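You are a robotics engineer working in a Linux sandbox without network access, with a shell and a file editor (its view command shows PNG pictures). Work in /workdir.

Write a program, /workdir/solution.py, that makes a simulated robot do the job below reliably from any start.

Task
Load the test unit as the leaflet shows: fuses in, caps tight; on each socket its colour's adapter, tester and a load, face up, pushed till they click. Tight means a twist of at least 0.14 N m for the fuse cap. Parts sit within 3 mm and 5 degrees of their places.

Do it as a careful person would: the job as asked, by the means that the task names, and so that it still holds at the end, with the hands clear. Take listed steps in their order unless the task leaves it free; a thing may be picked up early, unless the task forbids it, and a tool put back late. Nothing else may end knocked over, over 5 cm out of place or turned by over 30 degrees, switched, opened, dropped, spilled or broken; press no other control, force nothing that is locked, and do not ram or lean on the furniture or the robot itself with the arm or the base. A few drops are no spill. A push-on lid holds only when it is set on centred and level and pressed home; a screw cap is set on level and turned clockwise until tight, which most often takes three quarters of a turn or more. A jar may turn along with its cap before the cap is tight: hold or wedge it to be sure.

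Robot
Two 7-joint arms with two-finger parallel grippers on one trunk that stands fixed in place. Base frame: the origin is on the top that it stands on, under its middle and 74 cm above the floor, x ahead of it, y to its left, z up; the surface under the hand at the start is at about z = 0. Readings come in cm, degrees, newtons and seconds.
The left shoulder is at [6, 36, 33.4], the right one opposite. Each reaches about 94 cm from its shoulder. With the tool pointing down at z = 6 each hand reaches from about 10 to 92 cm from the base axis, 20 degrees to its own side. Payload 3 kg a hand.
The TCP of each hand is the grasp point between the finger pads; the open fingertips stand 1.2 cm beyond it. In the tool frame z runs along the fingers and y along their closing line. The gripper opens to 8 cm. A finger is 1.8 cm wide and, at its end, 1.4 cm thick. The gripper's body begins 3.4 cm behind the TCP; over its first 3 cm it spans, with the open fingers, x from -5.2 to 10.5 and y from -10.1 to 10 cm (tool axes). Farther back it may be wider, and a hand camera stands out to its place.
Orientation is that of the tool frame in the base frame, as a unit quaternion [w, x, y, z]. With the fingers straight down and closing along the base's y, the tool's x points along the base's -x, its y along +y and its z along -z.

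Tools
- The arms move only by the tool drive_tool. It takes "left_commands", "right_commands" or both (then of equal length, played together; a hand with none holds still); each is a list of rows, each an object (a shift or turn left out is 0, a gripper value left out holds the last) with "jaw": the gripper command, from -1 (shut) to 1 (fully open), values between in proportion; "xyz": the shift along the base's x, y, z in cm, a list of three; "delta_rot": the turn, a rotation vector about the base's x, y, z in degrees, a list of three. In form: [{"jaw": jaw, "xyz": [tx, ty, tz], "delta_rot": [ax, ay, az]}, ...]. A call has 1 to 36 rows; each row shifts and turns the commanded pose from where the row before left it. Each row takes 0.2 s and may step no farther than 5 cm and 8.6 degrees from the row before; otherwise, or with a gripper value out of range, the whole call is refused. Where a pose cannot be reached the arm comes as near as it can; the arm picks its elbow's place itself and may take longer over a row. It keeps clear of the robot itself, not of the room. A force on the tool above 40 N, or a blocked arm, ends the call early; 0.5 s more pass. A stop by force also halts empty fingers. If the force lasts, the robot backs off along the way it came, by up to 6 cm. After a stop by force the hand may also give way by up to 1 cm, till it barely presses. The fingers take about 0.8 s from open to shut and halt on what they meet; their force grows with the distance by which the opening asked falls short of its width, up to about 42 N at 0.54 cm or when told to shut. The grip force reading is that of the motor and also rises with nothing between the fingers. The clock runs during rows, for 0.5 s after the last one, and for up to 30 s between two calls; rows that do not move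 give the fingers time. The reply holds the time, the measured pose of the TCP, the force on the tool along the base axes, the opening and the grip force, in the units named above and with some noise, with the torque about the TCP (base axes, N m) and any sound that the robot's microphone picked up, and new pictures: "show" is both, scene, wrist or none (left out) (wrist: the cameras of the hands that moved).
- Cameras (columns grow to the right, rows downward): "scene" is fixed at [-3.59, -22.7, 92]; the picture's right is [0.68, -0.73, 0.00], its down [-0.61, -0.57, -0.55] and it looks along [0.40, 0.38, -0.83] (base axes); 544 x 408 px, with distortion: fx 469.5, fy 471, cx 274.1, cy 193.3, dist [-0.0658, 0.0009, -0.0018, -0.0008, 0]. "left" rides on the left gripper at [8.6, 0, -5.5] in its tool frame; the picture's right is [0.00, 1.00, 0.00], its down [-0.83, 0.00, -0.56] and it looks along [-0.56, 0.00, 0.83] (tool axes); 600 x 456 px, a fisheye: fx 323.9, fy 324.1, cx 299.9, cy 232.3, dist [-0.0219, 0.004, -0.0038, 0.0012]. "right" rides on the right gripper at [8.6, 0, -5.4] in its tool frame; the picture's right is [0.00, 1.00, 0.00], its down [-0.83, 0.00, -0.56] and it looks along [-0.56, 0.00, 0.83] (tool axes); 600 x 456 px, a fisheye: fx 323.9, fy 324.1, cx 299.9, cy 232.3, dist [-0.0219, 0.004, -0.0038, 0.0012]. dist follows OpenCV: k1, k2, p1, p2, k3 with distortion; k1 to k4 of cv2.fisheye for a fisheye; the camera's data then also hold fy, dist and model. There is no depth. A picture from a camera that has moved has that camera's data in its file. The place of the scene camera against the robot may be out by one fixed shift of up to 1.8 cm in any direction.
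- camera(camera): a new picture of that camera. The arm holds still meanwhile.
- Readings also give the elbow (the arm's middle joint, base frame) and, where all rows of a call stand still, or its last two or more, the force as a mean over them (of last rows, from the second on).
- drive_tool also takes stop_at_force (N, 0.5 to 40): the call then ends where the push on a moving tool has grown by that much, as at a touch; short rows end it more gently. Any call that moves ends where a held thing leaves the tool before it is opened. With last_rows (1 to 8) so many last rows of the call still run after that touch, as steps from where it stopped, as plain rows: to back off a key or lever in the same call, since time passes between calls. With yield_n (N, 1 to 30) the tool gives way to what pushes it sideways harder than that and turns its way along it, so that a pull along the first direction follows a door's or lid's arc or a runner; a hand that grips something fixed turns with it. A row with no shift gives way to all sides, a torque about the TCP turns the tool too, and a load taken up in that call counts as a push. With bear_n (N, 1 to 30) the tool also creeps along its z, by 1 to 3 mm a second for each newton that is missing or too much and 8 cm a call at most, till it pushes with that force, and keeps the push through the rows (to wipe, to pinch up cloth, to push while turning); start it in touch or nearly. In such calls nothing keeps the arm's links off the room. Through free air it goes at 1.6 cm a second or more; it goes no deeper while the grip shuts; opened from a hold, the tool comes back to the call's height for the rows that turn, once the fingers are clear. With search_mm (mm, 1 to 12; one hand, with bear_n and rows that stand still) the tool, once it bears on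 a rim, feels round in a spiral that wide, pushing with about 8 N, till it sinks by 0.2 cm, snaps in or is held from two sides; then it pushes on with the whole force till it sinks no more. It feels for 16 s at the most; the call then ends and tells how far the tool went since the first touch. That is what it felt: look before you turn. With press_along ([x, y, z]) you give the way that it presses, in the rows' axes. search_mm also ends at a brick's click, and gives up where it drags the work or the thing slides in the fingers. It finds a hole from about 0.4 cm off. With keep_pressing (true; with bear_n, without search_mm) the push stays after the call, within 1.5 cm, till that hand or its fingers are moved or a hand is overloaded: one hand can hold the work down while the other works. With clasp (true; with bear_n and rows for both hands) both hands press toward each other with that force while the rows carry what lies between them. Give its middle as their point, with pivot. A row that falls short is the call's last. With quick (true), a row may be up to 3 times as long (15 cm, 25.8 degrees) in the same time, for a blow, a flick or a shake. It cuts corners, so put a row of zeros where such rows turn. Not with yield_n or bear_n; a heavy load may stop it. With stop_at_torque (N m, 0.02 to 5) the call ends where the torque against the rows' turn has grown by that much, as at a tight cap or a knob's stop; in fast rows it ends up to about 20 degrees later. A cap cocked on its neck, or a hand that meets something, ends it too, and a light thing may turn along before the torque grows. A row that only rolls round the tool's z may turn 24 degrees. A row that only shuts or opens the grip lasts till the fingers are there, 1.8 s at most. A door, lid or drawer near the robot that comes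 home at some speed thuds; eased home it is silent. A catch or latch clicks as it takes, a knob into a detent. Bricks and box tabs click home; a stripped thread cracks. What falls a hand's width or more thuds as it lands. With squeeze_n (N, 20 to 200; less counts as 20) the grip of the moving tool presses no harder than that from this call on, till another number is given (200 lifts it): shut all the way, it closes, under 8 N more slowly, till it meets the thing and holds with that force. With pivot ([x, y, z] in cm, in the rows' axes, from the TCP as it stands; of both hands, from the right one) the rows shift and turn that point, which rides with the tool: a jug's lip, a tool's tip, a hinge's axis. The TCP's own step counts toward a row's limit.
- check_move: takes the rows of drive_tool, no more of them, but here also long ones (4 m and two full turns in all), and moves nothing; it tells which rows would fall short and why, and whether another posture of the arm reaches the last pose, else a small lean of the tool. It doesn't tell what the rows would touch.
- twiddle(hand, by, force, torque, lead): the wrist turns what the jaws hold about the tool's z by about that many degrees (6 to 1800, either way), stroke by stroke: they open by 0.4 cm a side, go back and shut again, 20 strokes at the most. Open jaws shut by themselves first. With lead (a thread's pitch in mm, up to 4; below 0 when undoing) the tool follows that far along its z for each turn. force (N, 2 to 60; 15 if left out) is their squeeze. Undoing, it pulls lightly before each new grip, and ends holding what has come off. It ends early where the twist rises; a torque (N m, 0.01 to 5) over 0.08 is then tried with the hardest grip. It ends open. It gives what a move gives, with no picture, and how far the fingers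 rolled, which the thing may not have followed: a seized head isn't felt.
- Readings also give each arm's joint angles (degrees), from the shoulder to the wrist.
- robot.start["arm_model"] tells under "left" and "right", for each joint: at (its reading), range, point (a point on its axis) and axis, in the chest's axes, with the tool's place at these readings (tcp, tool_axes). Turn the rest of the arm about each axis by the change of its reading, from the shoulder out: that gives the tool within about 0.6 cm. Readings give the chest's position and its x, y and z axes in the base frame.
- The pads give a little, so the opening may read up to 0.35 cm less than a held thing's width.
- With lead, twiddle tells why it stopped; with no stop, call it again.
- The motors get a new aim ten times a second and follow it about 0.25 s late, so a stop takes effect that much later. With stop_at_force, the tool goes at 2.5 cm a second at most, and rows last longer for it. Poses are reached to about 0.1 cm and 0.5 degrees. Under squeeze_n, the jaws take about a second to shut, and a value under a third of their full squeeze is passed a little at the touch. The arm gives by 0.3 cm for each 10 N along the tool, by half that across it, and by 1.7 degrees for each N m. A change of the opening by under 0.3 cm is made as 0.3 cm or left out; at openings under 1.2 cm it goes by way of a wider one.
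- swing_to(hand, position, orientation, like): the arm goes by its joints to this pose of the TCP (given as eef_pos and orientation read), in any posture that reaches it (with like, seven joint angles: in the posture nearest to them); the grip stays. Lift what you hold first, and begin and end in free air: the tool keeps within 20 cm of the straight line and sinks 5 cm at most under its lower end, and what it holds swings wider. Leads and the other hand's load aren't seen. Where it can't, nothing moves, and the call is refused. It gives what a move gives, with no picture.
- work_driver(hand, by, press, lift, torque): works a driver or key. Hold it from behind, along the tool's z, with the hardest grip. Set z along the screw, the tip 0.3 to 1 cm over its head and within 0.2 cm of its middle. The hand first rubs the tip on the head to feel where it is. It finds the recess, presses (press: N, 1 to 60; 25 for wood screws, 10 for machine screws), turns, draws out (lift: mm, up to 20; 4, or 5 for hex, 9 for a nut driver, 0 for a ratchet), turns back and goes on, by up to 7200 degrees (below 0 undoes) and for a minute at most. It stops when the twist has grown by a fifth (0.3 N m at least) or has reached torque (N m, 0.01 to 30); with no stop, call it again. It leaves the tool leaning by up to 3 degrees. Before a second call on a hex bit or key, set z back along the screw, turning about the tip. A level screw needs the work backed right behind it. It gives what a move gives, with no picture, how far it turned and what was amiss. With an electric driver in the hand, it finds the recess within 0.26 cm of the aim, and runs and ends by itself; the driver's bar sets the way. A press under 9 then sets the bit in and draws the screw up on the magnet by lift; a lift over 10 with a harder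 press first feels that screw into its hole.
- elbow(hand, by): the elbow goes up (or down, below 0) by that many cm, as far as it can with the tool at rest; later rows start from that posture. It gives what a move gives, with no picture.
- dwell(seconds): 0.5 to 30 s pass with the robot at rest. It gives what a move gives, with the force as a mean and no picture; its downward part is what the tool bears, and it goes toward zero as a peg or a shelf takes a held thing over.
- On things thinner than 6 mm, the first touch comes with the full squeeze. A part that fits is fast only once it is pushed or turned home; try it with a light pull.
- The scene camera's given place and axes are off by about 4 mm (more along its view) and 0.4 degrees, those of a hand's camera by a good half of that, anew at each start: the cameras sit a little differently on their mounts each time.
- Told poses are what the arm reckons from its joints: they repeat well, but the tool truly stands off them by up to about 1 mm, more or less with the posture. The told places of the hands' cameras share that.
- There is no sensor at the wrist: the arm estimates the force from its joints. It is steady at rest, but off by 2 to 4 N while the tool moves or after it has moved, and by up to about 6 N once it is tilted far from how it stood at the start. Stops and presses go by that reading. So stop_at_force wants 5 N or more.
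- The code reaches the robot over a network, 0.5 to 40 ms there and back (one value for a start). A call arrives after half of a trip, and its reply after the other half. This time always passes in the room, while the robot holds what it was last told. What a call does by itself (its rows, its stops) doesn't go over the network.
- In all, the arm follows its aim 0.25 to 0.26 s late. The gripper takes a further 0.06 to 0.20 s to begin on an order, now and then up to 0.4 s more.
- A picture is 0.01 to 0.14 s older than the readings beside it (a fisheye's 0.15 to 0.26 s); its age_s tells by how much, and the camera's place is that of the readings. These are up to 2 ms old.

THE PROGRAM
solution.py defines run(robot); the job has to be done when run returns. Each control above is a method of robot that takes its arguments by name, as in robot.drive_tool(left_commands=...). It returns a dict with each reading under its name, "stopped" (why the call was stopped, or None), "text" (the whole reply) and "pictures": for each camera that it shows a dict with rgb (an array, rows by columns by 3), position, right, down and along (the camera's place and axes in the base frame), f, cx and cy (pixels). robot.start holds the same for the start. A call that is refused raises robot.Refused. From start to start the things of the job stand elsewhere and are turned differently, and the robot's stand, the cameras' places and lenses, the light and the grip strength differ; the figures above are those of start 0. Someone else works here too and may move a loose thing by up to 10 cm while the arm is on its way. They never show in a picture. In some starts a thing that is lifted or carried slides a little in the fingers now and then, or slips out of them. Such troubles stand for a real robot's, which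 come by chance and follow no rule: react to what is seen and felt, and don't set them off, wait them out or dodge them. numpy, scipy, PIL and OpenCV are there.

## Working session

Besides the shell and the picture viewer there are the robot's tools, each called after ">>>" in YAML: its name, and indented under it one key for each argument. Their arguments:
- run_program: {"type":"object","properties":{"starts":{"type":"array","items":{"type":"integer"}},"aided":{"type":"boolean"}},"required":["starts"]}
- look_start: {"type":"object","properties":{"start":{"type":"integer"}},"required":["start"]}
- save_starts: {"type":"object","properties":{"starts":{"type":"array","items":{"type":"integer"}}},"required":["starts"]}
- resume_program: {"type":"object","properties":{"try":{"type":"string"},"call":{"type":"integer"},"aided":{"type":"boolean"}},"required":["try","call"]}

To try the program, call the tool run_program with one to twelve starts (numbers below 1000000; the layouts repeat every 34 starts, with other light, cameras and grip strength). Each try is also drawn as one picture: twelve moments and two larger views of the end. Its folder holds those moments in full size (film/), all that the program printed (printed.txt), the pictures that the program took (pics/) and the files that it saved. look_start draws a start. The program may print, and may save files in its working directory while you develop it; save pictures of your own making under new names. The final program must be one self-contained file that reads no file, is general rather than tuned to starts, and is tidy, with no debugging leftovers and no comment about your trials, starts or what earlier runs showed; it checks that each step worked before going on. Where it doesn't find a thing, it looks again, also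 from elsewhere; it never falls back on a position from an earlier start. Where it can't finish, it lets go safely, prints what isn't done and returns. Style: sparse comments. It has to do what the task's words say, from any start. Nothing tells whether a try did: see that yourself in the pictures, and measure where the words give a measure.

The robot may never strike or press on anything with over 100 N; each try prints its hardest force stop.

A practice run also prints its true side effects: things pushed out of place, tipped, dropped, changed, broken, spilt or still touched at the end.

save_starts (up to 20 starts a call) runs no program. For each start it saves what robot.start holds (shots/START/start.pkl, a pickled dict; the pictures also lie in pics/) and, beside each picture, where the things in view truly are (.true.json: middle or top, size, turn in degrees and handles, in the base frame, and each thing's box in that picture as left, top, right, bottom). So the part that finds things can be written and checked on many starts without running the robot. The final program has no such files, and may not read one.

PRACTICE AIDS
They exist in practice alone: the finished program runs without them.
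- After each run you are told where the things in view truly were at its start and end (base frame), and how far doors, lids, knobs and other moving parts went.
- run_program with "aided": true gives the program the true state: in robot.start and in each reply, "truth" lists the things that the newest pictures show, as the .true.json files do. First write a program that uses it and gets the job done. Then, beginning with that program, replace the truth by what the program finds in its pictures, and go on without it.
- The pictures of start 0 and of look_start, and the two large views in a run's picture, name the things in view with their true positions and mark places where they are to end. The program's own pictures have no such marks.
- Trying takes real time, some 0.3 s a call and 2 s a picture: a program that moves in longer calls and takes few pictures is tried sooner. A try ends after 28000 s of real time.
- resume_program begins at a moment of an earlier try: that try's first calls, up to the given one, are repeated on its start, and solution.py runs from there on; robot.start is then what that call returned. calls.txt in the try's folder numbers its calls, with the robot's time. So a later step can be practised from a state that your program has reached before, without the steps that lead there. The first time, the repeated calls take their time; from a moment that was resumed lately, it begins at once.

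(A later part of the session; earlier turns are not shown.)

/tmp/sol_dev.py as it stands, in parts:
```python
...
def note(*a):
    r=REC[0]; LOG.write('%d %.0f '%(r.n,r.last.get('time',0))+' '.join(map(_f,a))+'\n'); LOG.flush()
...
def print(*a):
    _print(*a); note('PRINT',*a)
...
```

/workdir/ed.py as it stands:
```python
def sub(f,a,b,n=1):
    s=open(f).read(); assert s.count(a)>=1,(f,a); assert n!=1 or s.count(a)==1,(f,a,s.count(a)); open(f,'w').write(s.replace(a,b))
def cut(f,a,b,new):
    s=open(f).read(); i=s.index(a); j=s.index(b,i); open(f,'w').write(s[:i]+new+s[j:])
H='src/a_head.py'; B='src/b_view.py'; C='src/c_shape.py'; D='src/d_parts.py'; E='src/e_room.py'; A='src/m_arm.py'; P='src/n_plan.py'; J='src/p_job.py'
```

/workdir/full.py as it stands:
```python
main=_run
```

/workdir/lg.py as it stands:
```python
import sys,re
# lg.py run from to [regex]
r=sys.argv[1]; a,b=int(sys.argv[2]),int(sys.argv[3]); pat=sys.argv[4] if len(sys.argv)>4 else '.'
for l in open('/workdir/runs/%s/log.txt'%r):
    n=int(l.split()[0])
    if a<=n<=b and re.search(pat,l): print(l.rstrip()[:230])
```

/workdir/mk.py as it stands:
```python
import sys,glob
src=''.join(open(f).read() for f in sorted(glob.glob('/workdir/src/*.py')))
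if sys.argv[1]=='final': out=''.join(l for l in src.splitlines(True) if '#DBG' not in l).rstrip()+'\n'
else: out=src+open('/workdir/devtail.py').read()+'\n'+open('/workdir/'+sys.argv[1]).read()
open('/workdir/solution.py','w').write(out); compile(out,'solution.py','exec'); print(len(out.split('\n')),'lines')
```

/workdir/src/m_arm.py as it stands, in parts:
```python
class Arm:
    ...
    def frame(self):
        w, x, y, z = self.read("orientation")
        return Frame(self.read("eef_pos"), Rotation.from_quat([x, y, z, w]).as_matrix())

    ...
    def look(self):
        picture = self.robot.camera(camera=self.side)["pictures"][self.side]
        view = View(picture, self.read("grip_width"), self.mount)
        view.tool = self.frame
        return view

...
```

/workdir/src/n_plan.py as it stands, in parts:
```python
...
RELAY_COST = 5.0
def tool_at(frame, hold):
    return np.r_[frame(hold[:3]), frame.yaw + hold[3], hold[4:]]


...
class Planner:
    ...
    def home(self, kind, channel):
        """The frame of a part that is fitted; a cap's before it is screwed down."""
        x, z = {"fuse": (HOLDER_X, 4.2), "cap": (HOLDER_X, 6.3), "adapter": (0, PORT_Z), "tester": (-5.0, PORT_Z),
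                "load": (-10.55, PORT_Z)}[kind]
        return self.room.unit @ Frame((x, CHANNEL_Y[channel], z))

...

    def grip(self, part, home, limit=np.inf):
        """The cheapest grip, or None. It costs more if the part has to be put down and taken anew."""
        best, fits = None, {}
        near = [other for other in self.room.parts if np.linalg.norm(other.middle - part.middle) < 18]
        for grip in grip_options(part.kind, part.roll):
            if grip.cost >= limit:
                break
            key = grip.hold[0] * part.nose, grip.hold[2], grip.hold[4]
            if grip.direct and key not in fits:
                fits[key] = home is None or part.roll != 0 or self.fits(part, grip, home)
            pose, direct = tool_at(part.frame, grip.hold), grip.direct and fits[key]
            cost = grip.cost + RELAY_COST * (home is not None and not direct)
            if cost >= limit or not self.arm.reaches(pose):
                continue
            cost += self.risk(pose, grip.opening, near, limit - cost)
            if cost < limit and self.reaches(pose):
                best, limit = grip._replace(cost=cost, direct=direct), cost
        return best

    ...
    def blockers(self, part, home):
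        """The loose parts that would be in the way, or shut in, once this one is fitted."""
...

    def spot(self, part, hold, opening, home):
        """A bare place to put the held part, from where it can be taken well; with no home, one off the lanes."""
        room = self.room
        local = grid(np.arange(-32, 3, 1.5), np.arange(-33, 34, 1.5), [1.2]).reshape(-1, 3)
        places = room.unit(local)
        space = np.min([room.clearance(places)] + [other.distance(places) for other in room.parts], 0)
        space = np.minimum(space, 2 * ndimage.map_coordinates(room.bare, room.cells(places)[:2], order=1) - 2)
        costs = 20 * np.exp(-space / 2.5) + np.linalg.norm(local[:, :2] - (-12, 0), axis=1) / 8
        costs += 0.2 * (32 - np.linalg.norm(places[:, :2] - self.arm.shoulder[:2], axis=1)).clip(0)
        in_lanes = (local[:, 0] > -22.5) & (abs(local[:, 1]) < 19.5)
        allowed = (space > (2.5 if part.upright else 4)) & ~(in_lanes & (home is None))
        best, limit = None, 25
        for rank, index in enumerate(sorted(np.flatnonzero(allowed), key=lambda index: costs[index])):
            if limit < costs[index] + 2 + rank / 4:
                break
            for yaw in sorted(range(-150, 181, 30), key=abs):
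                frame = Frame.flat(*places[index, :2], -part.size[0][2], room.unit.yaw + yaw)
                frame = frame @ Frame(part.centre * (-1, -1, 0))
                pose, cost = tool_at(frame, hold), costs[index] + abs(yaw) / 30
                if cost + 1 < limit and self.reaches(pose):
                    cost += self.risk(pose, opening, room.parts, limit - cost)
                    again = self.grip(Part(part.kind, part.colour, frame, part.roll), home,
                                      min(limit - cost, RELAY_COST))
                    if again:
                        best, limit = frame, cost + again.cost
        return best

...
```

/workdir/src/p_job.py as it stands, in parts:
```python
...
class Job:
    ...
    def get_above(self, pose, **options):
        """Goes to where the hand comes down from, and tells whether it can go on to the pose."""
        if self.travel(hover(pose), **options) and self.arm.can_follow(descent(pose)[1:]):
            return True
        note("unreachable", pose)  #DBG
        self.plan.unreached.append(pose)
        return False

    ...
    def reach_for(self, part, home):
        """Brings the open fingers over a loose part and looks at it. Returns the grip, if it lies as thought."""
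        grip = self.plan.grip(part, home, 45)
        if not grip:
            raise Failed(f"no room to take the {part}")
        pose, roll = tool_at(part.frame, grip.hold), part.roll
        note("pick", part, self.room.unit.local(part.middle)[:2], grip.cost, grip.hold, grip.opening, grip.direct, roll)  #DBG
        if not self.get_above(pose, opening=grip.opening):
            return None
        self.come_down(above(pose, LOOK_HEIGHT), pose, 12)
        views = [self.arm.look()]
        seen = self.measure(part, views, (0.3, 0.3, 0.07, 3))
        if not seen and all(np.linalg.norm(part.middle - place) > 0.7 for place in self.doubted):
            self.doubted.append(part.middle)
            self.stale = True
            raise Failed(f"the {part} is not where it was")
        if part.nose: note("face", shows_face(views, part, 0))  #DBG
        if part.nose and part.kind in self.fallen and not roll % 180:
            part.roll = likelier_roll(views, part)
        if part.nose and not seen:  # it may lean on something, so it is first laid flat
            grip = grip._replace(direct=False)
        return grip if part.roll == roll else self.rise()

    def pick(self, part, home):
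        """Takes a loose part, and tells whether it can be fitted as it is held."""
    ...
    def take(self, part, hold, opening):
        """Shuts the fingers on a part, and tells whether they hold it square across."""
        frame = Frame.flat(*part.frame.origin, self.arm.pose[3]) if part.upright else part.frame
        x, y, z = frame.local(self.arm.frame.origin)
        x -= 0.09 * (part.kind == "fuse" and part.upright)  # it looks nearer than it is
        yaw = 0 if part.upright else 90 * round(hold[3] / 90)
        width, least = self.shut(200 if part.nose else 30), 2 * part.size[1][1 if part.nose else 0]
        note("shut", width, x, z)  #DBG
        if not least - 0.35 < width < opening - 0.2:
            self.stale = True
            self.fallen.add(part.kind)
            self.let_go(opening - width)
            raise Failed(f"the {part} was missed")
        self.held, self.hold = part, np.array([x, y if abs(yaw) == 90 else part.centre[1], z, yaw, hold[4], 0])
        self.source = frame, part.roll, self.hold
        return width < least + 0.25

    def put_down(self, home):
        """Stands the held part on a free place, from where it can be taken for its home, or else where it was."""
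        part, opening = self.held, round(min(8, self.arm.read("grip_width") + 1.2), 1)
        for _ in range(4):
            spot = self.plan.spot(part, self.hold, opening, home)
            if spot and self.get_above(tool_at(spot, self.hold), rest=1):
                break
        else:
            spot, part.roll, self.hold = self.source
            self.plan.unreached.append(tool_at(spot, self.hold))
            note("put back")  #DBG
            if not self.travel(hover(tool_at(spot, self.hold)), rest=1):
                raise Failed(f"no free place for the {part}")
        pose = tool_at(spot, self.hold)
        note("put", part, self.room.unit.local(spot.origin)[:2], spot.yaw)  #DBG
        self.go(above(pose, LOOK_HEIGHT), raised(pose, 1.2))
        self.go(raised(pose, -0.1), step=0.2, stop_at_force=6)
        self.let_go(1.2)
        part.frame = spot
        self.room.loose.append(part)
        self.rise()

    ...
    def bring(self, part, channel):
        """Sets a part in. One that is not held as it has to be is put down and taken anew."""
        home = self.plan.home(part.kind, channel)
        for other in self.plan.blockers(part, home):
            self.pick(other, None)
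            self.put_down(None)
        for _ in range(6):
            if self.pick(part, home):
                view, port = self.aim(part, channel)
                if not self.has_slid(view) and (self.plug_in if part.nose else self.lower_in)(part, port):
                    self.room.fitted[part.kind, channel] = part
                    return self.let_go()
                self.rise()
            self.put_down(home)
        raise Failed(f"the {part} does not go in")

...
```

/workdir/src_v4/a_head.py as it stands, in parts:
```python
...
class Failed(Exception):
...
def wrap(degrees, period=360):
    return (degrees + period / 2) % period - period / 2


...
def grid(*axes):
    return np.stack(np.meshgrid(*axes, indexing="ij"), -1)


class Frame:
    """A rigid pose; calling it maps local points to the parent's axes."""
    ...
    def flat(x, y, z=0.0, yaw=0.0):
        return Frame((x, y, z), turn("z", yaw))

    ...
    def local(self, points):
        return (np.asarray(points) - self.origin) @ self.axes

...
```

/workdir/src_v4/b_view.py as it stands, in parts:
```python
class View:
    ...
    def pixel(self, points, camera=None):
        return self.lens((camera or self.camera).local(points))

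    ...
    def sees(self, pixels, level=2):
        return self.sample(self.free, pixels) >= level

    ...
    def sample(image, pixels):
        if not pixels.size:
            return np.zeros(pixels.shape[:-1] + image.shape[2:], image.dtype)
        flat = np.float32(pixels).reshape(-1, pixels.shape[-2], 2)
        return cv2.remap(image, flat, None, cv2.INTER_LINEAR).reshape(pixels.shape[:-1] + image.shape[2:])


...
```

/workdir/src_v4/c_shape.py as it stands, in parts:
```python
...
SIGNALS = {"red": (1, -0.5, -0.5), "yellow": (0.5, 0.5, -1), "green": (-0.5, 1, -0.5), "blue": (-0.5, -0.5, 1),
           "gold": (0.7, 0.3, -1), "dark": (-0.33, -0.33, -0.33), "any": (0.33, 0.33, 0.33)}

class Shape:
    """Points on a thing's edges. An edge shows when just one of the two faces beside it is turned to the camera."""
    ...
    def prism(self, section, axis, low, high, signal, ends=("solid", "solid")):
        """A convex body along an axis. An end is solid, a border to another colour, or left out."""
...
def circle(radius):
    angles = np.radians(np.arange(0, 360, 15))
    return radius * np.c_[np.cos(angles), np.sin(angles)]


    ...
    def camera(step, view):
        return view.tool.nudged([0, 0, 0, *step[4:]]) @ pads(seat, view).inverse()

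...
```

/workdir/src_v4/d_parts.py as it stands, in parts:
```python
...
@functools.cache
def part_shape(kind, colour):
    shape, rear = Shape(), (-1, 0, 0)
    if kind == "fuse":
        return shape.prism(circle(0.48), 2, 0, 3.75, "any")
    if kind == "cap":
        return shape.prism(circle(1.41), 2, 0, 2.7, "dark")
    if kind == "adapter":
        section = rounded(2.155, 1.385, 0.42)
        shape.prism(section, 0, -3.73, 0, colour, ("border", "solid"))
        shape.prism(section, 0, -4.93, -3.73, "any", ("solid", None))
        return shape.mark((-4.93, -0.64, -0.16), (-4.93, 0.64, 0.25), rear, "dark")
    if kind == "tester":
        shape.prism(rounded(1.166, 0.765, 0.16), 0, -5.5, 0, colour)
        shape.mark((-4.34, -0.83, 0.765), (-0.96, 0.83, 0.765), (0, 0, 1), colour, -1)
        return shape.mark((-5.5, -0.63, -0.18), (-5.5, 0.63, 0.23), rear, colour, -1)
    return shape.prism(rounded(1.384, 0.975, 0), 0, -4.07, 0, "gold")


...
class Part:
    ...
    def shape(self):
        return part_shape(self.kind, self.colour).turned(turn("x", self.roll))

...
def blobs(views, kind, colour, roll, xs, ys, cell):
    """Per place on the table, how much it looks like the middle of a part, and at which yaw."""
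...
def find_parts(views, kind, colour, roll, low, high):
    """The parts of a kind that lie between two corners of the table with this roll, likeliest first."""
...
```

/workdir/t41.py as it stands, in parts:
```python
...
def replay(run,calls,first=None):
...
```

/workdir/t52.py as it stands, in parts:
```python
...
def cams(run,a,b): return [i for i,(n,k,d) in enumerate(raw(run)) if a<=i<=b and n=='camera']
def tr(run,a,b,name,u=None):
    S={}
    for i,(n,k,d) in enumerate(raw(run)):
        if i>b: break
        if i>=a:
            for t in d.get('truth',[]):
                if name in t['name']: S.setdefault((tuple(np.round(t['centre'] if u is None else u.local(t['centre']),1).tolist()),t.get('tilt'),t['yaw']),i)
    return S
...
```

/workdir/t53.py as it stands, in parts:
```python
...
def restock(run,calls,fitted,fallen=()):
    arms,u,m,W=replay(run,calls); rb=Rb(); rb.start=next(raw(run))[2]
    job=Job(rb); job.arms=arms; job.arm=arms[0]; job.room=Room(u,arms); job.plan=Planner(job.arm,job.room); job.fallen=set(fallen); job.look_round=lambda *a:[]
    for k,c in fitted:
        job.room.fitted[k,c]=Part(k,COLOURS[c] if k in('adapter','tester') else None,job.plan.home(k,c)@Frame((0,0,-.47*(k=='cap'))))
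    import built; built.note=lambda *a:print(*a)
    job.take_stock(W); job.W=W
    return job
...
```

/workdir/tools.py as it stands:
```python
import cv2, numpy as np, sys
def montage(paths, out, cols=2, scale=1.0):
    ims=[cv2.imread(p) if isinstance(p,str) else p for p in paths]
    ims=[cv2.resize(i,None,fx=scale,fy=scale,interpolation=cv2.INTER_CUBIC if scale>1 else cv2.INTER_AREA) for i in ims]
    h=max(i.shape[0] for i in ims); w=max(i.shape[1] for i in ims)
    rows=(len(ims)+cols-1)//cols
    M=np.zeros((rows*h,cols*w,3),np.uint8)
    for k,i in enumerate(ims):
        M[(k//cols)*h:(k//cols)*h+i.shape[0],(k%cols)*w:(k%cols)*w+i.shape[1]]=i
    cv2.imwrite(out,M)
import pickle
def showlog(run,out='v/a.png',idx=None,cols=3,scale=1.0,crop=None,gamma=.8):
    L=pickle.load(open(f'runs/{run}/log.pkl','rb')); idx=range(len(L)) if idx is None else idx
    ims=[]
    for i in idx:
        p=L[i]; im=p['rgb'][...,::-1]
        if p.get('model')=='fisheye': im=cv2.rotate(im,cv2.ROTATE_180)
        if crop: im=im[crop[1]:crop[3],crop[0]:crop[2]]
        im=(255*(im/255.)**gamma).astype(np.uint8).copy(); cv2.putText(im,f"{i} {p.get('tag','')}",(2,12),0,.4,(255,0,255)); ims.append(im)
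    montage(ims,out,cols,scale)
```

```bash
cd /workdir; cat > /tmp/e.py <<'E'
import sys; sys.path.insert(0,'/workdir')
from ed import *
sub(J,'self.source = frame, part.roll, self.hold','self.source = self.arm.pose, frame, part.roll')
cut(J,'''            if spot and self.get_above(tool_at(spot, self.hold), rest=1):
''','''        note("put", part''','''            pose = spot and tool_at(spot, self.hold)
            if spot and self.get_above(pose, rest=1):
                break
        else:
            pose, spot, part.roll = self.source
            note("put back")  #DBG
            if not self.get_above(pose, rest=1):
                raise Failed(f"no free place for the {part}")
            self.plan.unreached.append(pose)
''')
sub(J,'if part.nose and not seen:  #','if part.nose and not seen and part.score < 0.7:  #')
E
python3 /tmp/e.py && python3 mk.py full.py; time python3 t53.py; cat t15.py
```

```text
1624 lines
stock 18 {} ['fuse -90 0.69'] 0.5554112792015076
[-4.42  5.39  0.5 ] -90 17.788206717156324 Grip(cost=np.float64(29.881705484979744), hold=array([  0.  ,   1.9 ,   0.97, 180.  ,  15.  ,   0.  ]), opening=5.3, direct=False)
[-0.71 -4.56  1.9 ] 0 -0.005365147253909915 Grip(cost=np.float64(5.626207386734233), hold=array([-0.5,  0. ,  3.4,  0. ,  0. ,  0. ]), opening=2.5, direct=np.True_)
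stock 16 {('fuse', None): 1}  0.6883161664009094
stock 16 {('fuse', None): 1}  0.6883161664009094
stock 16 {('fuse', None): 1}  0.6883161664009094
from ld import *
import os
class Rb: pass
def setup(r):
    R=rec(r); rb=Rb(); rb.start=R[0][2]
    AP,u,m=pickle.load(open('det/%s.pkl'%r,'rb'))
    arms=sorted((Arm(rb,s) for s in('left','right')),key=lambda a:np.linalg.norm(a.shoulder-u.origin))
    room=Room(u,arms); room.loose=[Part(*a[:3]) for a in AP]
    for p in room.loose: p.frame=Frame.flat(*p.frame.origin[:2],(.2 if p.kind=='adapter' else 0)-p.size[0][2],p.frame.yaw if p.nose else u.yaw)
    f='det/%s.map.pkl'%r
    if os.path.exists(f): room.field,room.bare=pickle.load(open(f,'rb')); room.field=np.float32(room.field)
    else:
        V,_,_=survey(r)
        for v in V: v.camera=v.told@m
        room.map_clutter(V); pickle.dump((np.float16(room.field),room.bare),open(f,'wb'))
    return arms[0],room
def desc(pl,p,g):
    gp=pl.room.gaps(Frame.tool(tool_at(p.frame,g.hold))(hand_points(g.opening)),[q for q in pl.room.parts if q is not p])
    return '%s(%.0f,%.0f) c%.1f gap%.2f#%d %s o%.1f'%(p.kind[0],*pl.room.unit.local(p.middle)[:2],g.cost,gp.min(),gp.argmin(),(g.hold-np.r_[p.grip,0,0,0]).round(1).tolist(),g.opening)
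def move(pl,p,g,home,out):
    room=pl.room; room.loose.remove(p); hold=g.hold.copy(); hold[1]=0; hold[3]=90*round(hold[3]/90)*(p.nose>0); hold[5]=0
    f=pl.spot(p,hold,g.opening,home)
    if f is None: out.append('NOSPOT'); return False
    p.frame=f; room.loose.append(p); out.append('>'); return True
if __name__=='__main__':
  for r in [R_(int(a)) for a in sys.argv[1:]] or RUNS:
    arm,room=setup(r); pl=Planner(arm,room); out=[]; t0=time.time()
    for kind in KINDS:
        todo=[0,1,2,3]
        while todo:
            best=None; lim=5
            for c in (todo if KINDS[kind].nose else todo[:1]):
                home=pl.home(kind,c)
                for p in room.loose:
                    if p.kind==kind and p.colour in(None,COLOURS[c]):
                        b=pl.blockers(p,home); g=pl.grip(p,home,lim-3*len(b))
                        if g or not best: best=(c,p,home,b)
                        if g: lim=g.cost+3*len(b)-.5
            if not best: out.append('NOGRIP '+kind); break
            c,p,home,b=best; todo.remove(c)
            for q in b:
                g=pl.grip(q,None); out.append('park '+(desc(pl,q,g) if g.cost>4 else '')); move(pl,q,g,None,out)
            for k in range(3):
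                g=pl.grip(p,home)
                if g is None: out.append("NOGRIP %s"%p); room.loose.remove(p); break
                if g.cost>(4 if g.direct else 10): out.append(('' if g.direct else 'relay ')+desc(pl,p,g))
                if g.direct: room.loose.remove(p); break
                if not move(pl,p,g,home,out): break
            p.frame=home if kind!='cap' else home@Frame((0,0,-.5)); room.fitted[kind,c]=p
    print(r[9:],'%.0fs'%(time.time()-t0),' | '.join(out),flush=True)
real	0m58.362s
user	0m58.381s
sys	0m1.037s
```

```bash
cd /workdir; python3 lg.py 041_start26 0 200 | cut -c1-170; cat runs/041_start26/printed.txt; grep -l "drawn out" runs/*/printed.txt; python3 - <<'E'
import json,glob
for s in (26,31):
  f=glob.glob(f'/workdir/shots/{s}/pics/*scene.true.json')+glob.glob(f'/workdir/shots/{s}/*scene.true.json')
  d=json.load(open(f[0])); 
  for t in d if isinstance(d,list) else d['things']:
    if 'fuse' in t['name']: print(s,t['name'],t['centre'])
E
```

```text
0 0 unit 0.83 [44.8 20 0]
21 29 cal [45.09 19.85 0] -0.08 0.57
21 29 stock 20 {}  0.60
21 29 pick fuse [-17.25 1.33] 1.27 [0 0 3.4 0 15 0] 2.50 True 0
25 60 low 1 0.86 [-0.11 0.13 -0.02] 0.10
28 65 shut 0.93 -0.05 3.33
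31 67 sight 1.00 [-0.15 0.03 0.02] 0.03
35 74 at fuse [0.02 0.05 0.49]
39 76 sight 1.00 [-0.09 0.03 0.05] 0.09
39 76 seen 79.70 59.37
39 76 pick fuse [-8.47 8.42] 0.82 [0 0 3.4 0 0 0] 2.50 True 0
43 82 low 1 0.77 [-0.15 0.15 -0] -0.04
46 86 shut 0.96 -0.05 3.42
49 88 sight 1.00 [-0.03 0.17 0.04] 0.03
53 94 at fuse [-0.05 0.03 2.15]
54 98 ODD stopped in row 1 (left hand): the force on the tool passed its limit at 40 N (the readings are from after the stop); the commanded pose is now the measured one
54 98 search [-0.09 0.03 0.18] None
58 101 sight 1.00 [-0.08 0.06 -0.01] 0.05
58 101 seen 100.95 58.53
58 101 pick fuse [-4.45 -0.2] 1.32 [0 0 3.4 0 0 0] 2.50 True 0
62 106 low 1 0.93 [-0.17 0.13 0.01] -0.00
65 110 shut 0.96 -0.05 3.43
68 113 sight 1.00 [-0.11 0.03 -0.02] 0.01
72 118 at fuse [-0.01 0.05 2.27]
73 124 ODD stopped in row 1 (left hand): the force on the tool passed its limit at 40 N (the readings are from after the stop); the commanded pose is now the measured one
73 124 search [-0.01 0.18 0.24] None
77 126 sight 0.99 [-0.1 -0.04 0] 0.04
77 126 seen 109.68 60.05
81 131 low 2 0.80 [0.02 0.08 -0.08] -0.08
87 143 PRINT blue channel, fuse: the fuse had to be drawn out from between the sockets
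107 162 stock 17 {} fuse -90 0.53 0.53
107 162 PRINT blue channel, fuse: no room to take the fuse
107 162 PRINT blue channel, fuse: no room to take the fuse
107 162 PRINT blue channel, fuse: no room to take the fuse
107 162 PRINT blue channel, fuse: no room to take the fuse
107 162 pick cap [-4.1 -5.14] 1.02 [0 0 2.4 0 0 0] 4.30 True 0
111 181 low 1 0.42 [-0.15 0.05 -0.04] 0.04
111 181 PRINT red channel, cap: the cap is not where it was
130 200 stock 17 {} fuse -90 0.61 0.61
130 200 pick cap [-36.52 -10.85] 1.40 [0 0 2.4 0 25 0] 4.30 True 0
135 229 low 1 0.20 [0.02 -0.17 0] -0.02
135 229 PRINT yellow channel, cap: the cap is not where it was
155 252 stock 17 {} fuse -90 0.66 0.66
155 252 pick cap [3.52 26.37] 1.08 [0 0 2.4 -30 0 0] 4.30 True 0
159 273 low 1 0.91 [-0.03 0.18 -0.02] -0.03
162 277 shut 2.66 0.01 2.43
165 280 sight 1.00 [-0.16 0.12 0.03] 0.16
169 286 at cap [0.01 0 -0.07]
blue channel, fuse: the fuse had to be drawn out from between the sockets
blue channel, fuse: no room to take the fuse
blue channel, fuse: no room to take the fuse
blue channel, fuse: no room to take the fuse
blue channel, fuse: no room to take the fuse
red channel, cap: the cap is not where it was
yellow channel, cap: the cap is not where it was
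blue channel, adapter: TEST DROP blue adapter
red channel, tester: TEST DROP red tester
red channel, tester: the red tester is not where it was
blue channel, load: TEST DROP load
Not done: fuse of the blue channel, cap of the blue channel
end t=1410.1 cpu=193 calls=934
runs/041_start26/printed.txt
26 cartridge fuse [40.6, 19.9, 1.9]
26 cartridge fuse [45.9, 12.4, 1.9]
26 cartridge fuse [36.6, 28.5, 1.9]
26 cartridge fuse [27.8, 21.4, 1.9]
26 fuse cap [8.6, 9.2, 1.4]
26 fuse cap [40.9, 14.9, 1.4]
26 fuse cap [54.6, 45.4, 1.4]
31 cartridge fuse [26.0, 32.9, 1.9]
31 cartridge fuse [31.7, 28.3, 1.9]
31 cartridge fuse [44.3, 15.4, 1.9]
31 cartridge fuse [49.3, 44.6, 1.9]
31 fuse cap [22.9, 9.8, 1.4]
31 fuse cap [9.7, 16.2, 1.4]
31 fuse cap [40.0, 21.3, 1.4]
```

```bash
cd /workdir; cat > t54.py <<'E'
from t53 import *
run='041_start26'
arms,u,m,W=replay(run,(88,107))
c=u.origin[:2]
print(tr(run,80,156,'cartr',u))
for p in find_parts(W,'fuse',None,-90,c+(-46,-48),c+(22,48))[:8]: print(p.score,u.local(p.middle),p.frame.yaw)
print()
for p in find_parts(W,'fuse',None,-90,c+(-6,-12),c+(4,-3))[:8]: print(p.score,u.local(p.middle),p.frame.yaw)
xs=np.arange(c[0]-6,c[0]+4,.25); ys=np.arange(c[1]-12,c[1]-3,.25)
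s,y=blobs(W,'fuse',None,-90,xs,ys,.25); i,j=np.unravel_index(s.argmax(),s.shape); print(s.max(),xs[i]-c[0],ys[j]-c[1],y[i,j])
C=cams(run,76,107); A=look(run,C,(-1,-7.3,1),5,220)
while len(A)%6: A.append(A[0]*0)
cv2.imwrite('v/a.png',np.vstack([np.hstack(A[i:i+6]) for i in range(0,len(A),6)]))
E
python3 t54.py
```

```text
{((4.6, -3.5, 6.1), 0, 37.0): 80, ((0.8, -7.5, 1.9), 0, -109.0): 80, ((4.6, 4.0, 6.1), 0, 145.0): 80, ((4.6, 11.4, 6.1), 0, -98.0): 80, ((-1.2, -7.3, 0.5), 90, -95.0): 87}
0.6744104960885122 [  9.11 -44.85   0.47] 6.232978607556053
0.5382376074491084 [-0.06 -7.47  0.46] 84.22392022376226
0.4319257869696257 [14.78 45.17  0.52] 129.42480553113606
0.4178204361943921 [-44.37 -46.76   0.55] 114.45384123073207
0.4004109022122919 [-19.26  27.72   0.48] -172.8568693548137
0.3992827122253898 [-9.7  19.31  0.39] 6.435577712990695
0.3953062746040185 [-37.08 -47.03   0.52] 34.98486633147434
0.39440710171917276 [-23.46 -44.22   0.52] 1.5123048923450086

0.5382376074491084 [-0.06 -7.47  0.46] 84.22392022376226
0.5679049 -2.0 -7.5 110
```

View /workdir/v/a.png

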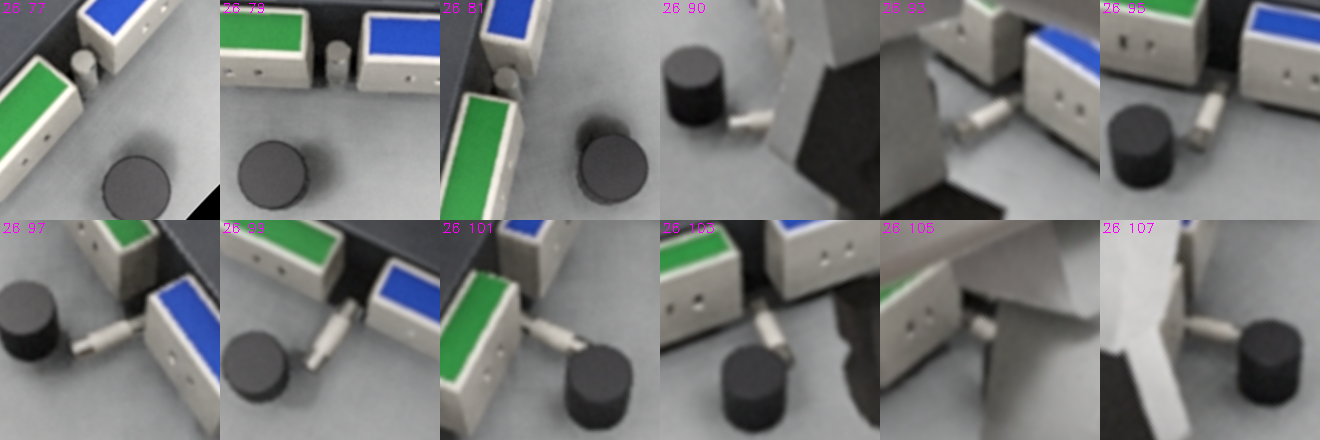

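```bash
cd /workdir; cat t50.py | head -50; echo ------; cat t51.py; grep -H "stock.*fuse -90" runs/04[01]*/log.txt | cut -c1-130
```

```text
from t47 import *
for run in sys.argv[1:]:
    u,m,V,C,T=pickle.load(open(f'det/{run}.pkl','rb')); rb=Rb(); rb.start=next(raw(run))[2]
    job=Job(rb); job.arm=min(job.arms,key=lambda a:np.linalg.norm(a.shoulder-u.origin)); job.room=Room(u,job.arms); job.plan=Planner(job.arm,job.room)
    job.fallen={'adapter','tester','load'}; job.look_round=lambda *a:[]
    job.room.fitted={}
    corners=u.origin[:2]+((-46,-48),(22,48)); t0=time.time()
    found=[p for k in job.fallen for c in (COLOURS if k!='load' else [None]) for r in(0,90,180) for p in find_parts(V,k,c,r,*corners)]
    print(run,time.time()-t0); used=set()
    for t in T:
        k=NAME[t['name'][:4]]; F=[p for p in found if p.kind==k and np.linalg.norm(p.frame(p.centre+(p.nose/2,0,0))[:2]-t['centre'][:2])<2.2]; used|={id(p) for p in F}
        F.sort(key=lambda p:-p.score)
        print('  ',k,t['centre'][2],t['yaw'],t['tilt'],'|',' '.join('%d>%d:%.2f(e%.1f y%.0f z%.2f)'%(p.roll,likelier_roll(V,p),p.score,np.linalg.norm(p.frame(p.centre+(p.nose/2,0,0))[:2]-t['centre'][:2]),p.frame.yaw,p.frame.origin[2]+p.size[0][2]) for p in F[:3]))
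    print('   false',[(str(p),p.roll,round(float(p.score),2)) for p in found if id(p) not in used and p.score>.45])
------
from t15 import *
if sys.argv[1]=='lying':
    u,m,V,C,T=pickle.load(open('det/040_start3.pkl','rb')); corners=u.origin[:2]+((-46,-48),(22,48)); t0=time.time()
    for r in (0,-90):
        for p in find_parts(V,'fuse',None,r,*corners)[:6]: print(r,'%.2f'%p.score,p.middle,'%.0f'%p.frame.yaw)
    print(time.time()-t0)
    arm,room=setup(R_(0)); pl=Planner(arm,room); room.loose=[p for p in room.loose if p.kind=='cap']
    for kind,rolls in ROLLS.items():
        for roll in rolls[1:]:
            out=[]
            for yaw in range(0,360,45):
                p=Part(kind,'red' if kind in('adapter','tester') else None,room.unit@Frame.flat(-18,-10,0,yaw),roll).settled(0); room.loose.append(p)
                g=pl.grip(p,pl.home(kind,1)); room.loose.pop(); out.append('%.1f%s%d/%d'%(g.cost,'*' if g.direct else ' ',g.hold[3],g.hold[4]))
            print(kind,roll,*out)
else:
    for n in sys.argv[1:]:
        V,T,u,m,sup=calibrated(R_(int(n))); corners=u.origin[:2]+((-46,-48),(22,48))
        print(n,*['%.2f(%.0f,%.0f)'%(p.score,*u.local(p.middle)[:2]) for p in find_parts(V,'fuse',None,-90,*corners)[:4]],flush=True)
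runs/041_start26/log.txt:107 162 stock 17 {} fuse -90 0.53 0.53
runs/041_start26/log.txt:130 200 stock 17 {} fuse -90 0.61 0.61
runs/041_start26/log.txt:155 252 stock 17 {} fuse -90 0.66 0.66
runs/041_start28/log.txt:88 137 stock 18 {} fuse -90 0.81 0.69
runs/041_start29/log.txt:87 137 stock 18 {} fuse -90 0.61 0.61
runs/041_start31/log.txt:88 136 stock 18 {} fuse -90 0.69 0.56
runs/041_start31/log.txt:388 561 stock 14 {} fuse -90 0.73 0.61
runs/041_start6/log.txt:91 143 stock 18 {} fuse -90 0.81 0.76
```

```bash
cd /workdir; cat > t55.py <<'E'
from t53 import *
S=[]
for run,a,b in(('041_start26',88,107),('041_start26',112,130),('041_start26',136,155),('041_start28',70,88),('041_start29',69,87),('041_start31',70,88),('041_start31',370,388),('041_start6',73,91)):
    arms,u,m,W=replay(run,(a,b))
    T=[k for k in tr(run,a-3,b,'cartr') if k[1]>60]
    print(run,len(W),T); 
    if T: S.append((run,u,W,T[-1]))
for _,_,W,_ in S:
    for v in W: v.maps={}
pickle.dump(S,open('det/lying.pkl','wb'))
E
python3 t55.py; cat > t56.py <<'E'
from ld import *
S=pickle.load(open('det/lying.pkl','rb')); ims=[]
for run,u,W,(c,tilt,yaw) in S:
    c=np.array(c); P=find_parts(W,'fuse',None,-90,c[:2]-5,c[:2]+5)
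    P=[p for p in P if np.linalg.norm(p.middle-c)<2.5]
    print(run,[('%.2f'%p.score,(p.frame.local(c)-p.centre).round(2).tolist(),round(wrap(p.frame.yaw-yaw,180))) for p in P])
    F=Frame.flat(*c,yaw); near=sorted([v for v in W if v.sees(v.pixel(c[None]))[0]],key=lambda v:np.linalg.norm(v.camera.origin-c))[:5]
    pts=F(grid(np.arange(-1.5,1.5,.05),np.arange(-3.5,3.5,.05),[0.2])[:,:,0])
    row=[np.uint8(np.clip(v.sample(v.rgb,v.pixel(pts)),0,255))[...,::-1] for v in near]
    while len(row)<5: row.append(row[0]*0)
    ims.append(np.hstack(row))
cv2.imwrite('v/a.png',cv2.resize(np.vstack(ims),None,fx=1.6,fy=1.6))
E
python3 t56.py
```

```text
041_start26 9 [((43.9, 12.6, 0.5), 90, -95.0)]
041_start26 9 [((43.9, 12.6, 0.5), 90, -95.0)]
041_start26 9 [((43.9, 12.6, 0.5), 90, -95.0)]
041_start28 9 [((37.0, 4.0, 0.5), 90, -7.0)]
041_start29 9 [((32.2, -27.3, 0.5), 90, -2.0), ((30.0, -27.2, 0.5), 90, 178.0)]
041_start31 9 [((40.6, 25.3, 0.5), 90, -164.0)]
041_start31 9 [((40.6, 25.3, 0.5), 90, -164.0)]
041_start6 9 [((29.0, 28.0, 0.5), 90, -152.0)]
041_start26 [('0.54', [0.12, 1.14, 0.05], 0)]
041_start26 [('0.62', [0.04, 0.14, 0.0], -9)]
041_start26 [('0.67', [0.1, 0.06, -0.04], -6)]
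041_start28 [('0.85', [-0.08, -0.25, -0.02], 0)]
041_start29 [('0.67', [0.03, -0.11, -0.06], -1)]
041_start31 [('0.71', [-0.11, -0.01, 0.03], 1)]
041_start31 [('0.75', [-0.03, 0.01, 0.03], 0)]
041_start6 [('0.86', [0.18, -0.1, 0.03], 1)]
```

View /workdir/v/a.png

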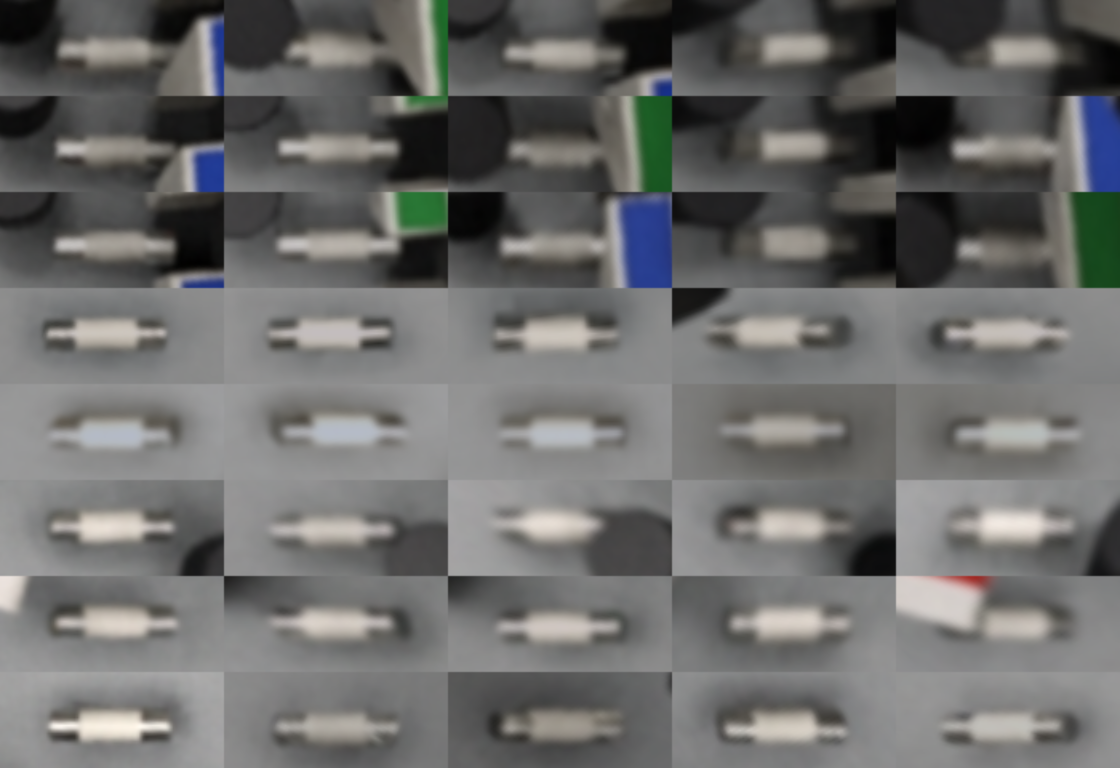

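```bash
cd /workdir; cat > /tmp/e.py <<'E'
import sys; sys.path.insert(0,'/workdir')
from ed import *
sub(C,'''"dark": (-0.33, -0.33, -0.33), "any": (0.33, 0.33, 0.33)}''','''"dark": (-0.33,) * 3, "pale": (0.33,) * 3, "any": (0.33,) * 3}''')
sub(D,'''def part_shape(kind, colour):
    shape, rear = Shape(), (-1, 0, 0)
    if kind == "fuse":
''','''def part_shape(kind, colour, lying):
    shape, rear = Shape(), (-1, 0, 0)
    if kind == "fuse" and lying:
        shape.prism(circle(0.48), 2, 0.92, 2.88, "pale", ("border", "border"))
        shape.prism(circle(0.48), 2, 0, 0.92, "any", ("solid", None))
        return shape.prism(circle(0.48), 2, 2.88, 3.8, "any", (None, "solid"))
    if kind == "fuse":
''')
sub(D,'part_shape(self.kind, self.colour).turned','part_shape(self.kind, self.colour, self.roll != 0).turned')
E
python3 /tmp/e.py; cat > t57.py <<'E'
from ld import *
S=pickle.load(open('det/lying.pkl','rb')); ims=[]
for run,u,W,(c,tilt,yaw) in S:
    c=np.array(c); P=find_parts(W,'fuse',None,-90,*(u.origin[:2]+((-46,-48),(22,48))))
    T=[p for p in P if np.linalg.norm(p.middle-c)<2.5]
    print(run,[('%.2f'%p.score,(p.frame.local(c)-p.centre).round(2).tolist(),round(wrap(p.frame.yaw-yaw,180))) for p in T],['%.2f(%.0f,%.0f)'%(p.score,*u.local(p.middle)[:2]) for p in P if p not in T][:4],flush=True)
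E
time python3 t57.py
```

```text
041_start26 [('0.66', [0.07, 0.08, -0.07], 0)] ['0.57(9,-45)', '0.43(13,45)', '0.38(-19,27)', '0.32(-9,26)']
041_start26 [('0.65', [0.11, 0.11, 0.01], -5)] ['0.46(9,-47)', '0.45(15,45)', '0.42(-24,-44)', '0.39(-10,28)']
041_start26 [('0.65', [0.1, 0.05, -0.11], -4)] ['0.57(-46,21)', '0.44(-24,-44)', '0.42(17,-40)', '0.39(-10,27)']
041_start28 [('0.88', [-0.08, -0.22, -0.03], 0)] ['0.51(9,-45)', '0.43(21,32)', '0.36(9,24)', '0.35(12,45)']
041_start29 [('0.70', [0.02, -0.1, -0.08], -1)] ['0.54(9,-45)', '0.50(21,29)', '0.38(9,45)', '0.37(-31,37)']
041_start31 [('0.75', [-0.12, 0.0, 0.01], 1)] ['0.42(22,32)', '0.42(-39,-47)', '0.39(-24,-44)', '0.35(9,45)']
041_start31 [('0.79', [-0.04, 0.03, -0.0], 0)] ['0.45(9,-44)', '0.38(18,-40)', '0.37(-24,-44)', '0.35(-3,28)']
041_start6 [('0.88', [0.18, -0.06, 0.01], 1)] ['0.51(9,-46)', '0.44(22,32)', '0.39(-9,28)', '0.37(9,45)']
real	0m18.291s
user	0m18.060s
sys	0m0.539s
```

```bash
cd /workdir; cat > /tmp/e.py <<'E'
import sys; sys.path.insert(0,'/workdir')
from ed import *
sub(P,'''    def grip(self, part, home, limit=np.inf):
''','''    def grip(self, part, home, limit, without=None):
''')
sub(P,'''        near = [other for other in self.room.parts if np.linalg.norm(other.middle - part.middle) < 18]
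''','''        near = [other for other in self.room.parts
                if other is not without and np.linalg.norm(other.middle - part.middle) < 18]
''')
sub(P,'''    def spot(self''','''    def crowding(self, part, home):
        """A list with the loose neighbour, if any, that is better moved away before this part is taken."""
        grip = self.grip(part, home, 60)
        best, limit = [], (grip.cost if grip else 60) - 1.5 * RELAY_COST
        for other in self.room.loose:
            if other is not part and np.linalg.norm(other.middle - part.middle) < 10:
                then = self.grip(part, home, limit, other)
                first = then and self.grip(other, None, limit - then.cost)
                if first:
                    best, limit = [other], first.cost + then.cost
        return best

    def spot(self''')
sub(J,'''        for other in self.plan.blockers(part, home):
            self.pick(other, None)
            self.put_down(None)
''','''        for in_the_way in (self.plan.blockers, self.plan.crowding):
            for other in in_the_way(part, home):
                note("away", other)  #DBG
                self.pick(other, None)
                self.put_down(None)
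''')
E
python3 /tmp/e.py; cat > t58.py <<'E'
from t53 import *
for run,calls,n in(('041_start31',(70,88),2),('041_start26',(88,107),3)):
    job=restock(run,calls,[('fuse',c) for c in range(n)],['fuse']); pl=job.plan; home=pl.home('fuse',3)
    for p in job.room.loose:
        if p.kind=='fuse':
            t0=time.time(); c=pl.crowding(p,home); print(job.room.unit.local(p.middle),p.roll,pl.grip(p,home,1e4),[(str(q),job.room.unit.local(q.middle)) for q in c],c and pl.grip(p,home,99,c[0]),time.time()-t0)
E
python3 t58.py
sed -i 's/g=pl.grip(q,None)/g=pl.grip(q,None,99)/; s/g=pl.grip(p,home)$/g=pl.grip(p,home,99)/; s/            for q in b:/            for q in b+[q for q in pl.crowding(p,home) if q not in b and not out.append("CROWD %s by %s c%.0f"%(p,q,pl.grip(p,home,999).cost))]:/' t15.py; time python3 t15.py | cut -c1-420
```

```text
stock 18 {} ['fuse -90 0.73'] 0.5554112792015076
[-4.41  5.35  0.5 ] -90 Grip(cost=np.float64(30.839105284714297), hold=array([  0.  ,   1.9 ,   0.97, 180.  ,  15.  ,   0.  ]), opening=5.3, direct=False) [('cap', array([-4.99,  1.31,  1.4 ]))] Grip(cost=np.float64(9.681356033101096), hold=array([  0.  ,   1.9 ,   0.97, 180.  ,  15.  ,   0.  ]), opening=5.3, direct=False) 2.0510783195495605
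[-0.71 -4.56  1.9 ] 0 Grip(cost=np.float64(5.6263241720874415), hold=array([-0.5,  0. ,  3.4,  0. ,  0. ,  0. ]), opening=2.5, direct=np.True_) [] [] 0.49875426292419434
stock 17 {} ['fuse -90 0.63'] 0.6347757632938713
[-1.1  -7.33  0.57] -90 Grip(cost=np.float64(24.472718794512932), hold=array([ 0.  ,  1.9 ,  0.89, 90.  ,  8.  ,  0.  ]), opening=2.5, direct=False) [('cap', array([-4.1 , -5.14,  1.41]))] Grip(cost=np.float64(2.0673475444936136), hold=array([  0.  ,   4.  ,   1.05, -90.  , -25.  ,   0.  ]), opening=2.5, direct=True) 2.2081072330474854
Still running in the background as job /tmp/bash_jobs.1000/ce83c667978c (pid 10032).
```

```bash
sleep 120; cat /tmp/bash_jobs.1000/ce83c667978c/stdout | tail -n +6; cat /tmp/bash_jobs.1000/ce83c667978c/stderr; ps aux | grep t15 | head -3
```

```text
agent    10068  0.0  0.0   4320  2696 ?        S    00:30   0:00 grep t15
```

```bash
cat /tmp/bash_jobs.1000/ce83c667978c/stdout | tail -n +6; cat /tmp/bash_jobs.1000/ce83c667978c/stderr
```

```text
0 30s > | park  | > | > | > | park  | > | > | > | >
1 17s > | park  | > | > | > | > | >
2 21s park  | > | > | > | relay l(3,-21) c10.2 gap1.26#0 [0.0, 0.0, 0.9, 20.0, 0.0, 15.0] o5.1 | >
3 30s > | park  | > | relay a(-19,20) c10.1 gap0.54#1 [0.0, 0.0, 0.5, 20.0, 35.0, 0.0] o6.8 | > | > | > | >
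4 30s > | > | park  | > | a(-18,27) c5.2 gap0.24#0 [-0.8, 0.0, 0.5, 0.0, 0.0, 0.0] o5.9 | park  | > | > | relay l(13,-29) c24.2 gap-0.38#0 [1.0, 0.0, 0.1, 90.0, 15.0, 0.0] o6.7 | > | > | >
5 24s > | > | >
6 22s > | > | >
7 22s > | a(-7,20) c4.1 gap0.38#2 [0.0, 0.0, 0.5, 0.0, 0.0, 0.0] o5.2 | a(-17,20) c6.5 gap0.37#2 [0.0, 0.0, 0.5, 0.0, 0.0, 0.0] o4.8 | park  | > | a(-8,27) c4.2 gap0.37#0 [-0.8, 0.0, 0.5, 0.0, 15.0, 0.0] o5.9 | park  | > | > | relay t(-25,-29) c11.4 gap0.37#2 [0.7, 0.0, 0.5, 20.0, 45.0, 0.0] o4.8 | > | >
8 27s > | relay c(-28,19) c21.4 gap0.10#3 [0.4, 0.4, 0.0, 45.0, 55.0, 0.0] o4.3 | > | > | park  | > | > | park  | > | > | >
9 34s relay f(-39,-4) c15.4 gap1.44#0 [0.3, 0.4, -1.2, 60.0, 55.0, 0.0] o2.2 | > | a(-19,21) c6.6 gap0.36#1 [0.0, 0.0, 0.5, 0.0, 0.0, 0.0] o4.8 | > | > | t(-16,-32) c4.4 gap0.28#0 [-0.8, 0.0, 0.2, 0.0, 15.0, 0.0] o3.9 | > | l(-7,-33) c5.0 gap0.42#0 [1.4, 0.0, 0.5, 0.0, 8.0, 0.0] o3.6 | >
10 30s c(16,25) c4.5 gap0.41#0 [-0.0, 0.5, 0.0, -90.0, -15.0, 0.0] o4.3 | > | park  | > | > | >
11 19s a(-17,20) c4.0 gap0.41#1 [0.0, 0.0, 0.5, 0.0, 0.0, 0.0] o5.2 | park  | > | > | >
12 25s > | a(-8,20) c4.3 gap0.34#2 [0.0, 0.0, 0.5, 0.0, 0.0, 0.0] o5.2 | > | park  | > | > | > | > | >
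13 32s > | > | > | >
14 21s > | a(-18,21) c4.2 gap0.37#1 [0.0, 0.0, 0.5, 0.0, 0.0, 0.0] o5.2 | > | > | >
15 17s park  | > | > | > | >
16 31s > | a(-8,20) c6.6 gap0.21#2 [0.7, 0.0, 0.5, 0.0, 0.0, 0.0] o5.2 | a(-17,20) c7.0 gap0.31#1 [0.0, 0.0, 0.5, 0.0, 0.0, 0.0] o4.8 | park  | > | a(-18,26) c4.6 gap0.28#0 [-0.8, 0.0, 0.5, 0.0, 0.0, 0.0] o5.9 | > | >
17 25s > | park  | > | park  | > | park  | > | > | > | >
18 28s > | a(-8,20) c6.5 gap0.36#1 [0.0, 0.0, 0.5, 0.0, 0.0, 0.0] o4.8 | park  | > | > | l(-9,-28) c5.9 gap0.28#0 [1.4, 0.0, 0.5, 0.0, 35.0, 0.0] o4.3 | >
19 28s > | > | park  | > | > | > | >
20 27s > | relay f(-28,10) c11.3 gap0.79#0 [0.4, -0.2, 1.0, -30.0, 55.0, 0.0] o2.5 | > | > | park  | > | > | > | l(1,-22) c5.0 gap0.32#0 [-0.8, 0.0, 0.5, 0.0, 0.0, 0.0] o4.3
21 33s > | > | park  | > | > | park  | > | > | >
22 25s > | park  | > | > | > | l(2,-26) c4.7 gap0.30#0 [0.7, 0.0, 0.5, 0.0, 15.0, 0.0] o4.3
23 24s > | > | > | > | l(-2,-21) c6.7 gap0.29#3 [-0.8, 0.0, 0.5, 0.0, -15.0, 0.0] o4.3
24 26s relay f(-30,-10) c13.3 gap0.81#1 [0.4, 0.2, -0.5, 30.0, 65.0, 0.0] o2.2 | > | park  | > | > | park  | > | > | >
25 26s relay c(-25,19) c10.7 gap0.46#2 [0.4, -0.2, 0.0, -30.0, 45.0, 0.0] o4.3 | > | > | park  | > | > | >
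26 29s f(1,-8) c27.9 gap-0.93#0 [0.5, 0.0, 0.0, 0.0, 0.0, 0.0] o2.5 | > | > | > | >
27 25s > | > | > | park  | > | a(-19,26) c4.3 gap0.32#0 [-0.8, 0.0, 0.5, 0.0, 8.0, 0.0] o5.9 | > | > | >
28 29s > | park  | > | a(-8,27) c4.1 gap0.38#0 [-0.8, 0.0, 0.5, 0.0, 15.0, 0.0] o5.9 | > | relay t(-19,-33) c10.9 gap0.43#1 [1.4, 0.3, 0.2, -90.0, -15.0, 0.0] o7.7 | > | > | > | >
29 26s park  | > | a(-18,27) c5.4 gap0.22#0 [-0.8, 0.0, 0.5, 0.0, 0.0, 0.0] o5.9 | > | >
30 33s > | > | park  | > | > | > | > | >
31 24s f(-1,-5) c6.4 gap0.24#0 [-0.5, 0.0, 0.5, 0.0, 0.0, 0.0] o2.5 | > | > | > | l(0,-34) c6.0 gap0.22#0 [1.4, 0.0, 0.0, 0.0, 0.0, 0.0] o3.6
32 23s > | a(-8,20) c6.0 gap0.24#2 [0.7, 0.0, 0.5, 0.0, 0.0, 0.0] o5.2 | > | park  | > | > | > | >
33 25s > | park  | > | t(-10,-23) c4.5 gap0.33#2 [0.0, 0.0, 0.1, 0.0, 8.0, 0.0] o3.2 | > | > | >

real	16m41.020s
user	16m38.655s
sys	0m0.922s
```

```bash
cd /workdir; python3 mk.py full.py; du -sh runs; df -h /workdir | tail -1
```

```text
1643 lines
5.8G	runs
/dev/vda        252G  8.8G   73G  11% /
```

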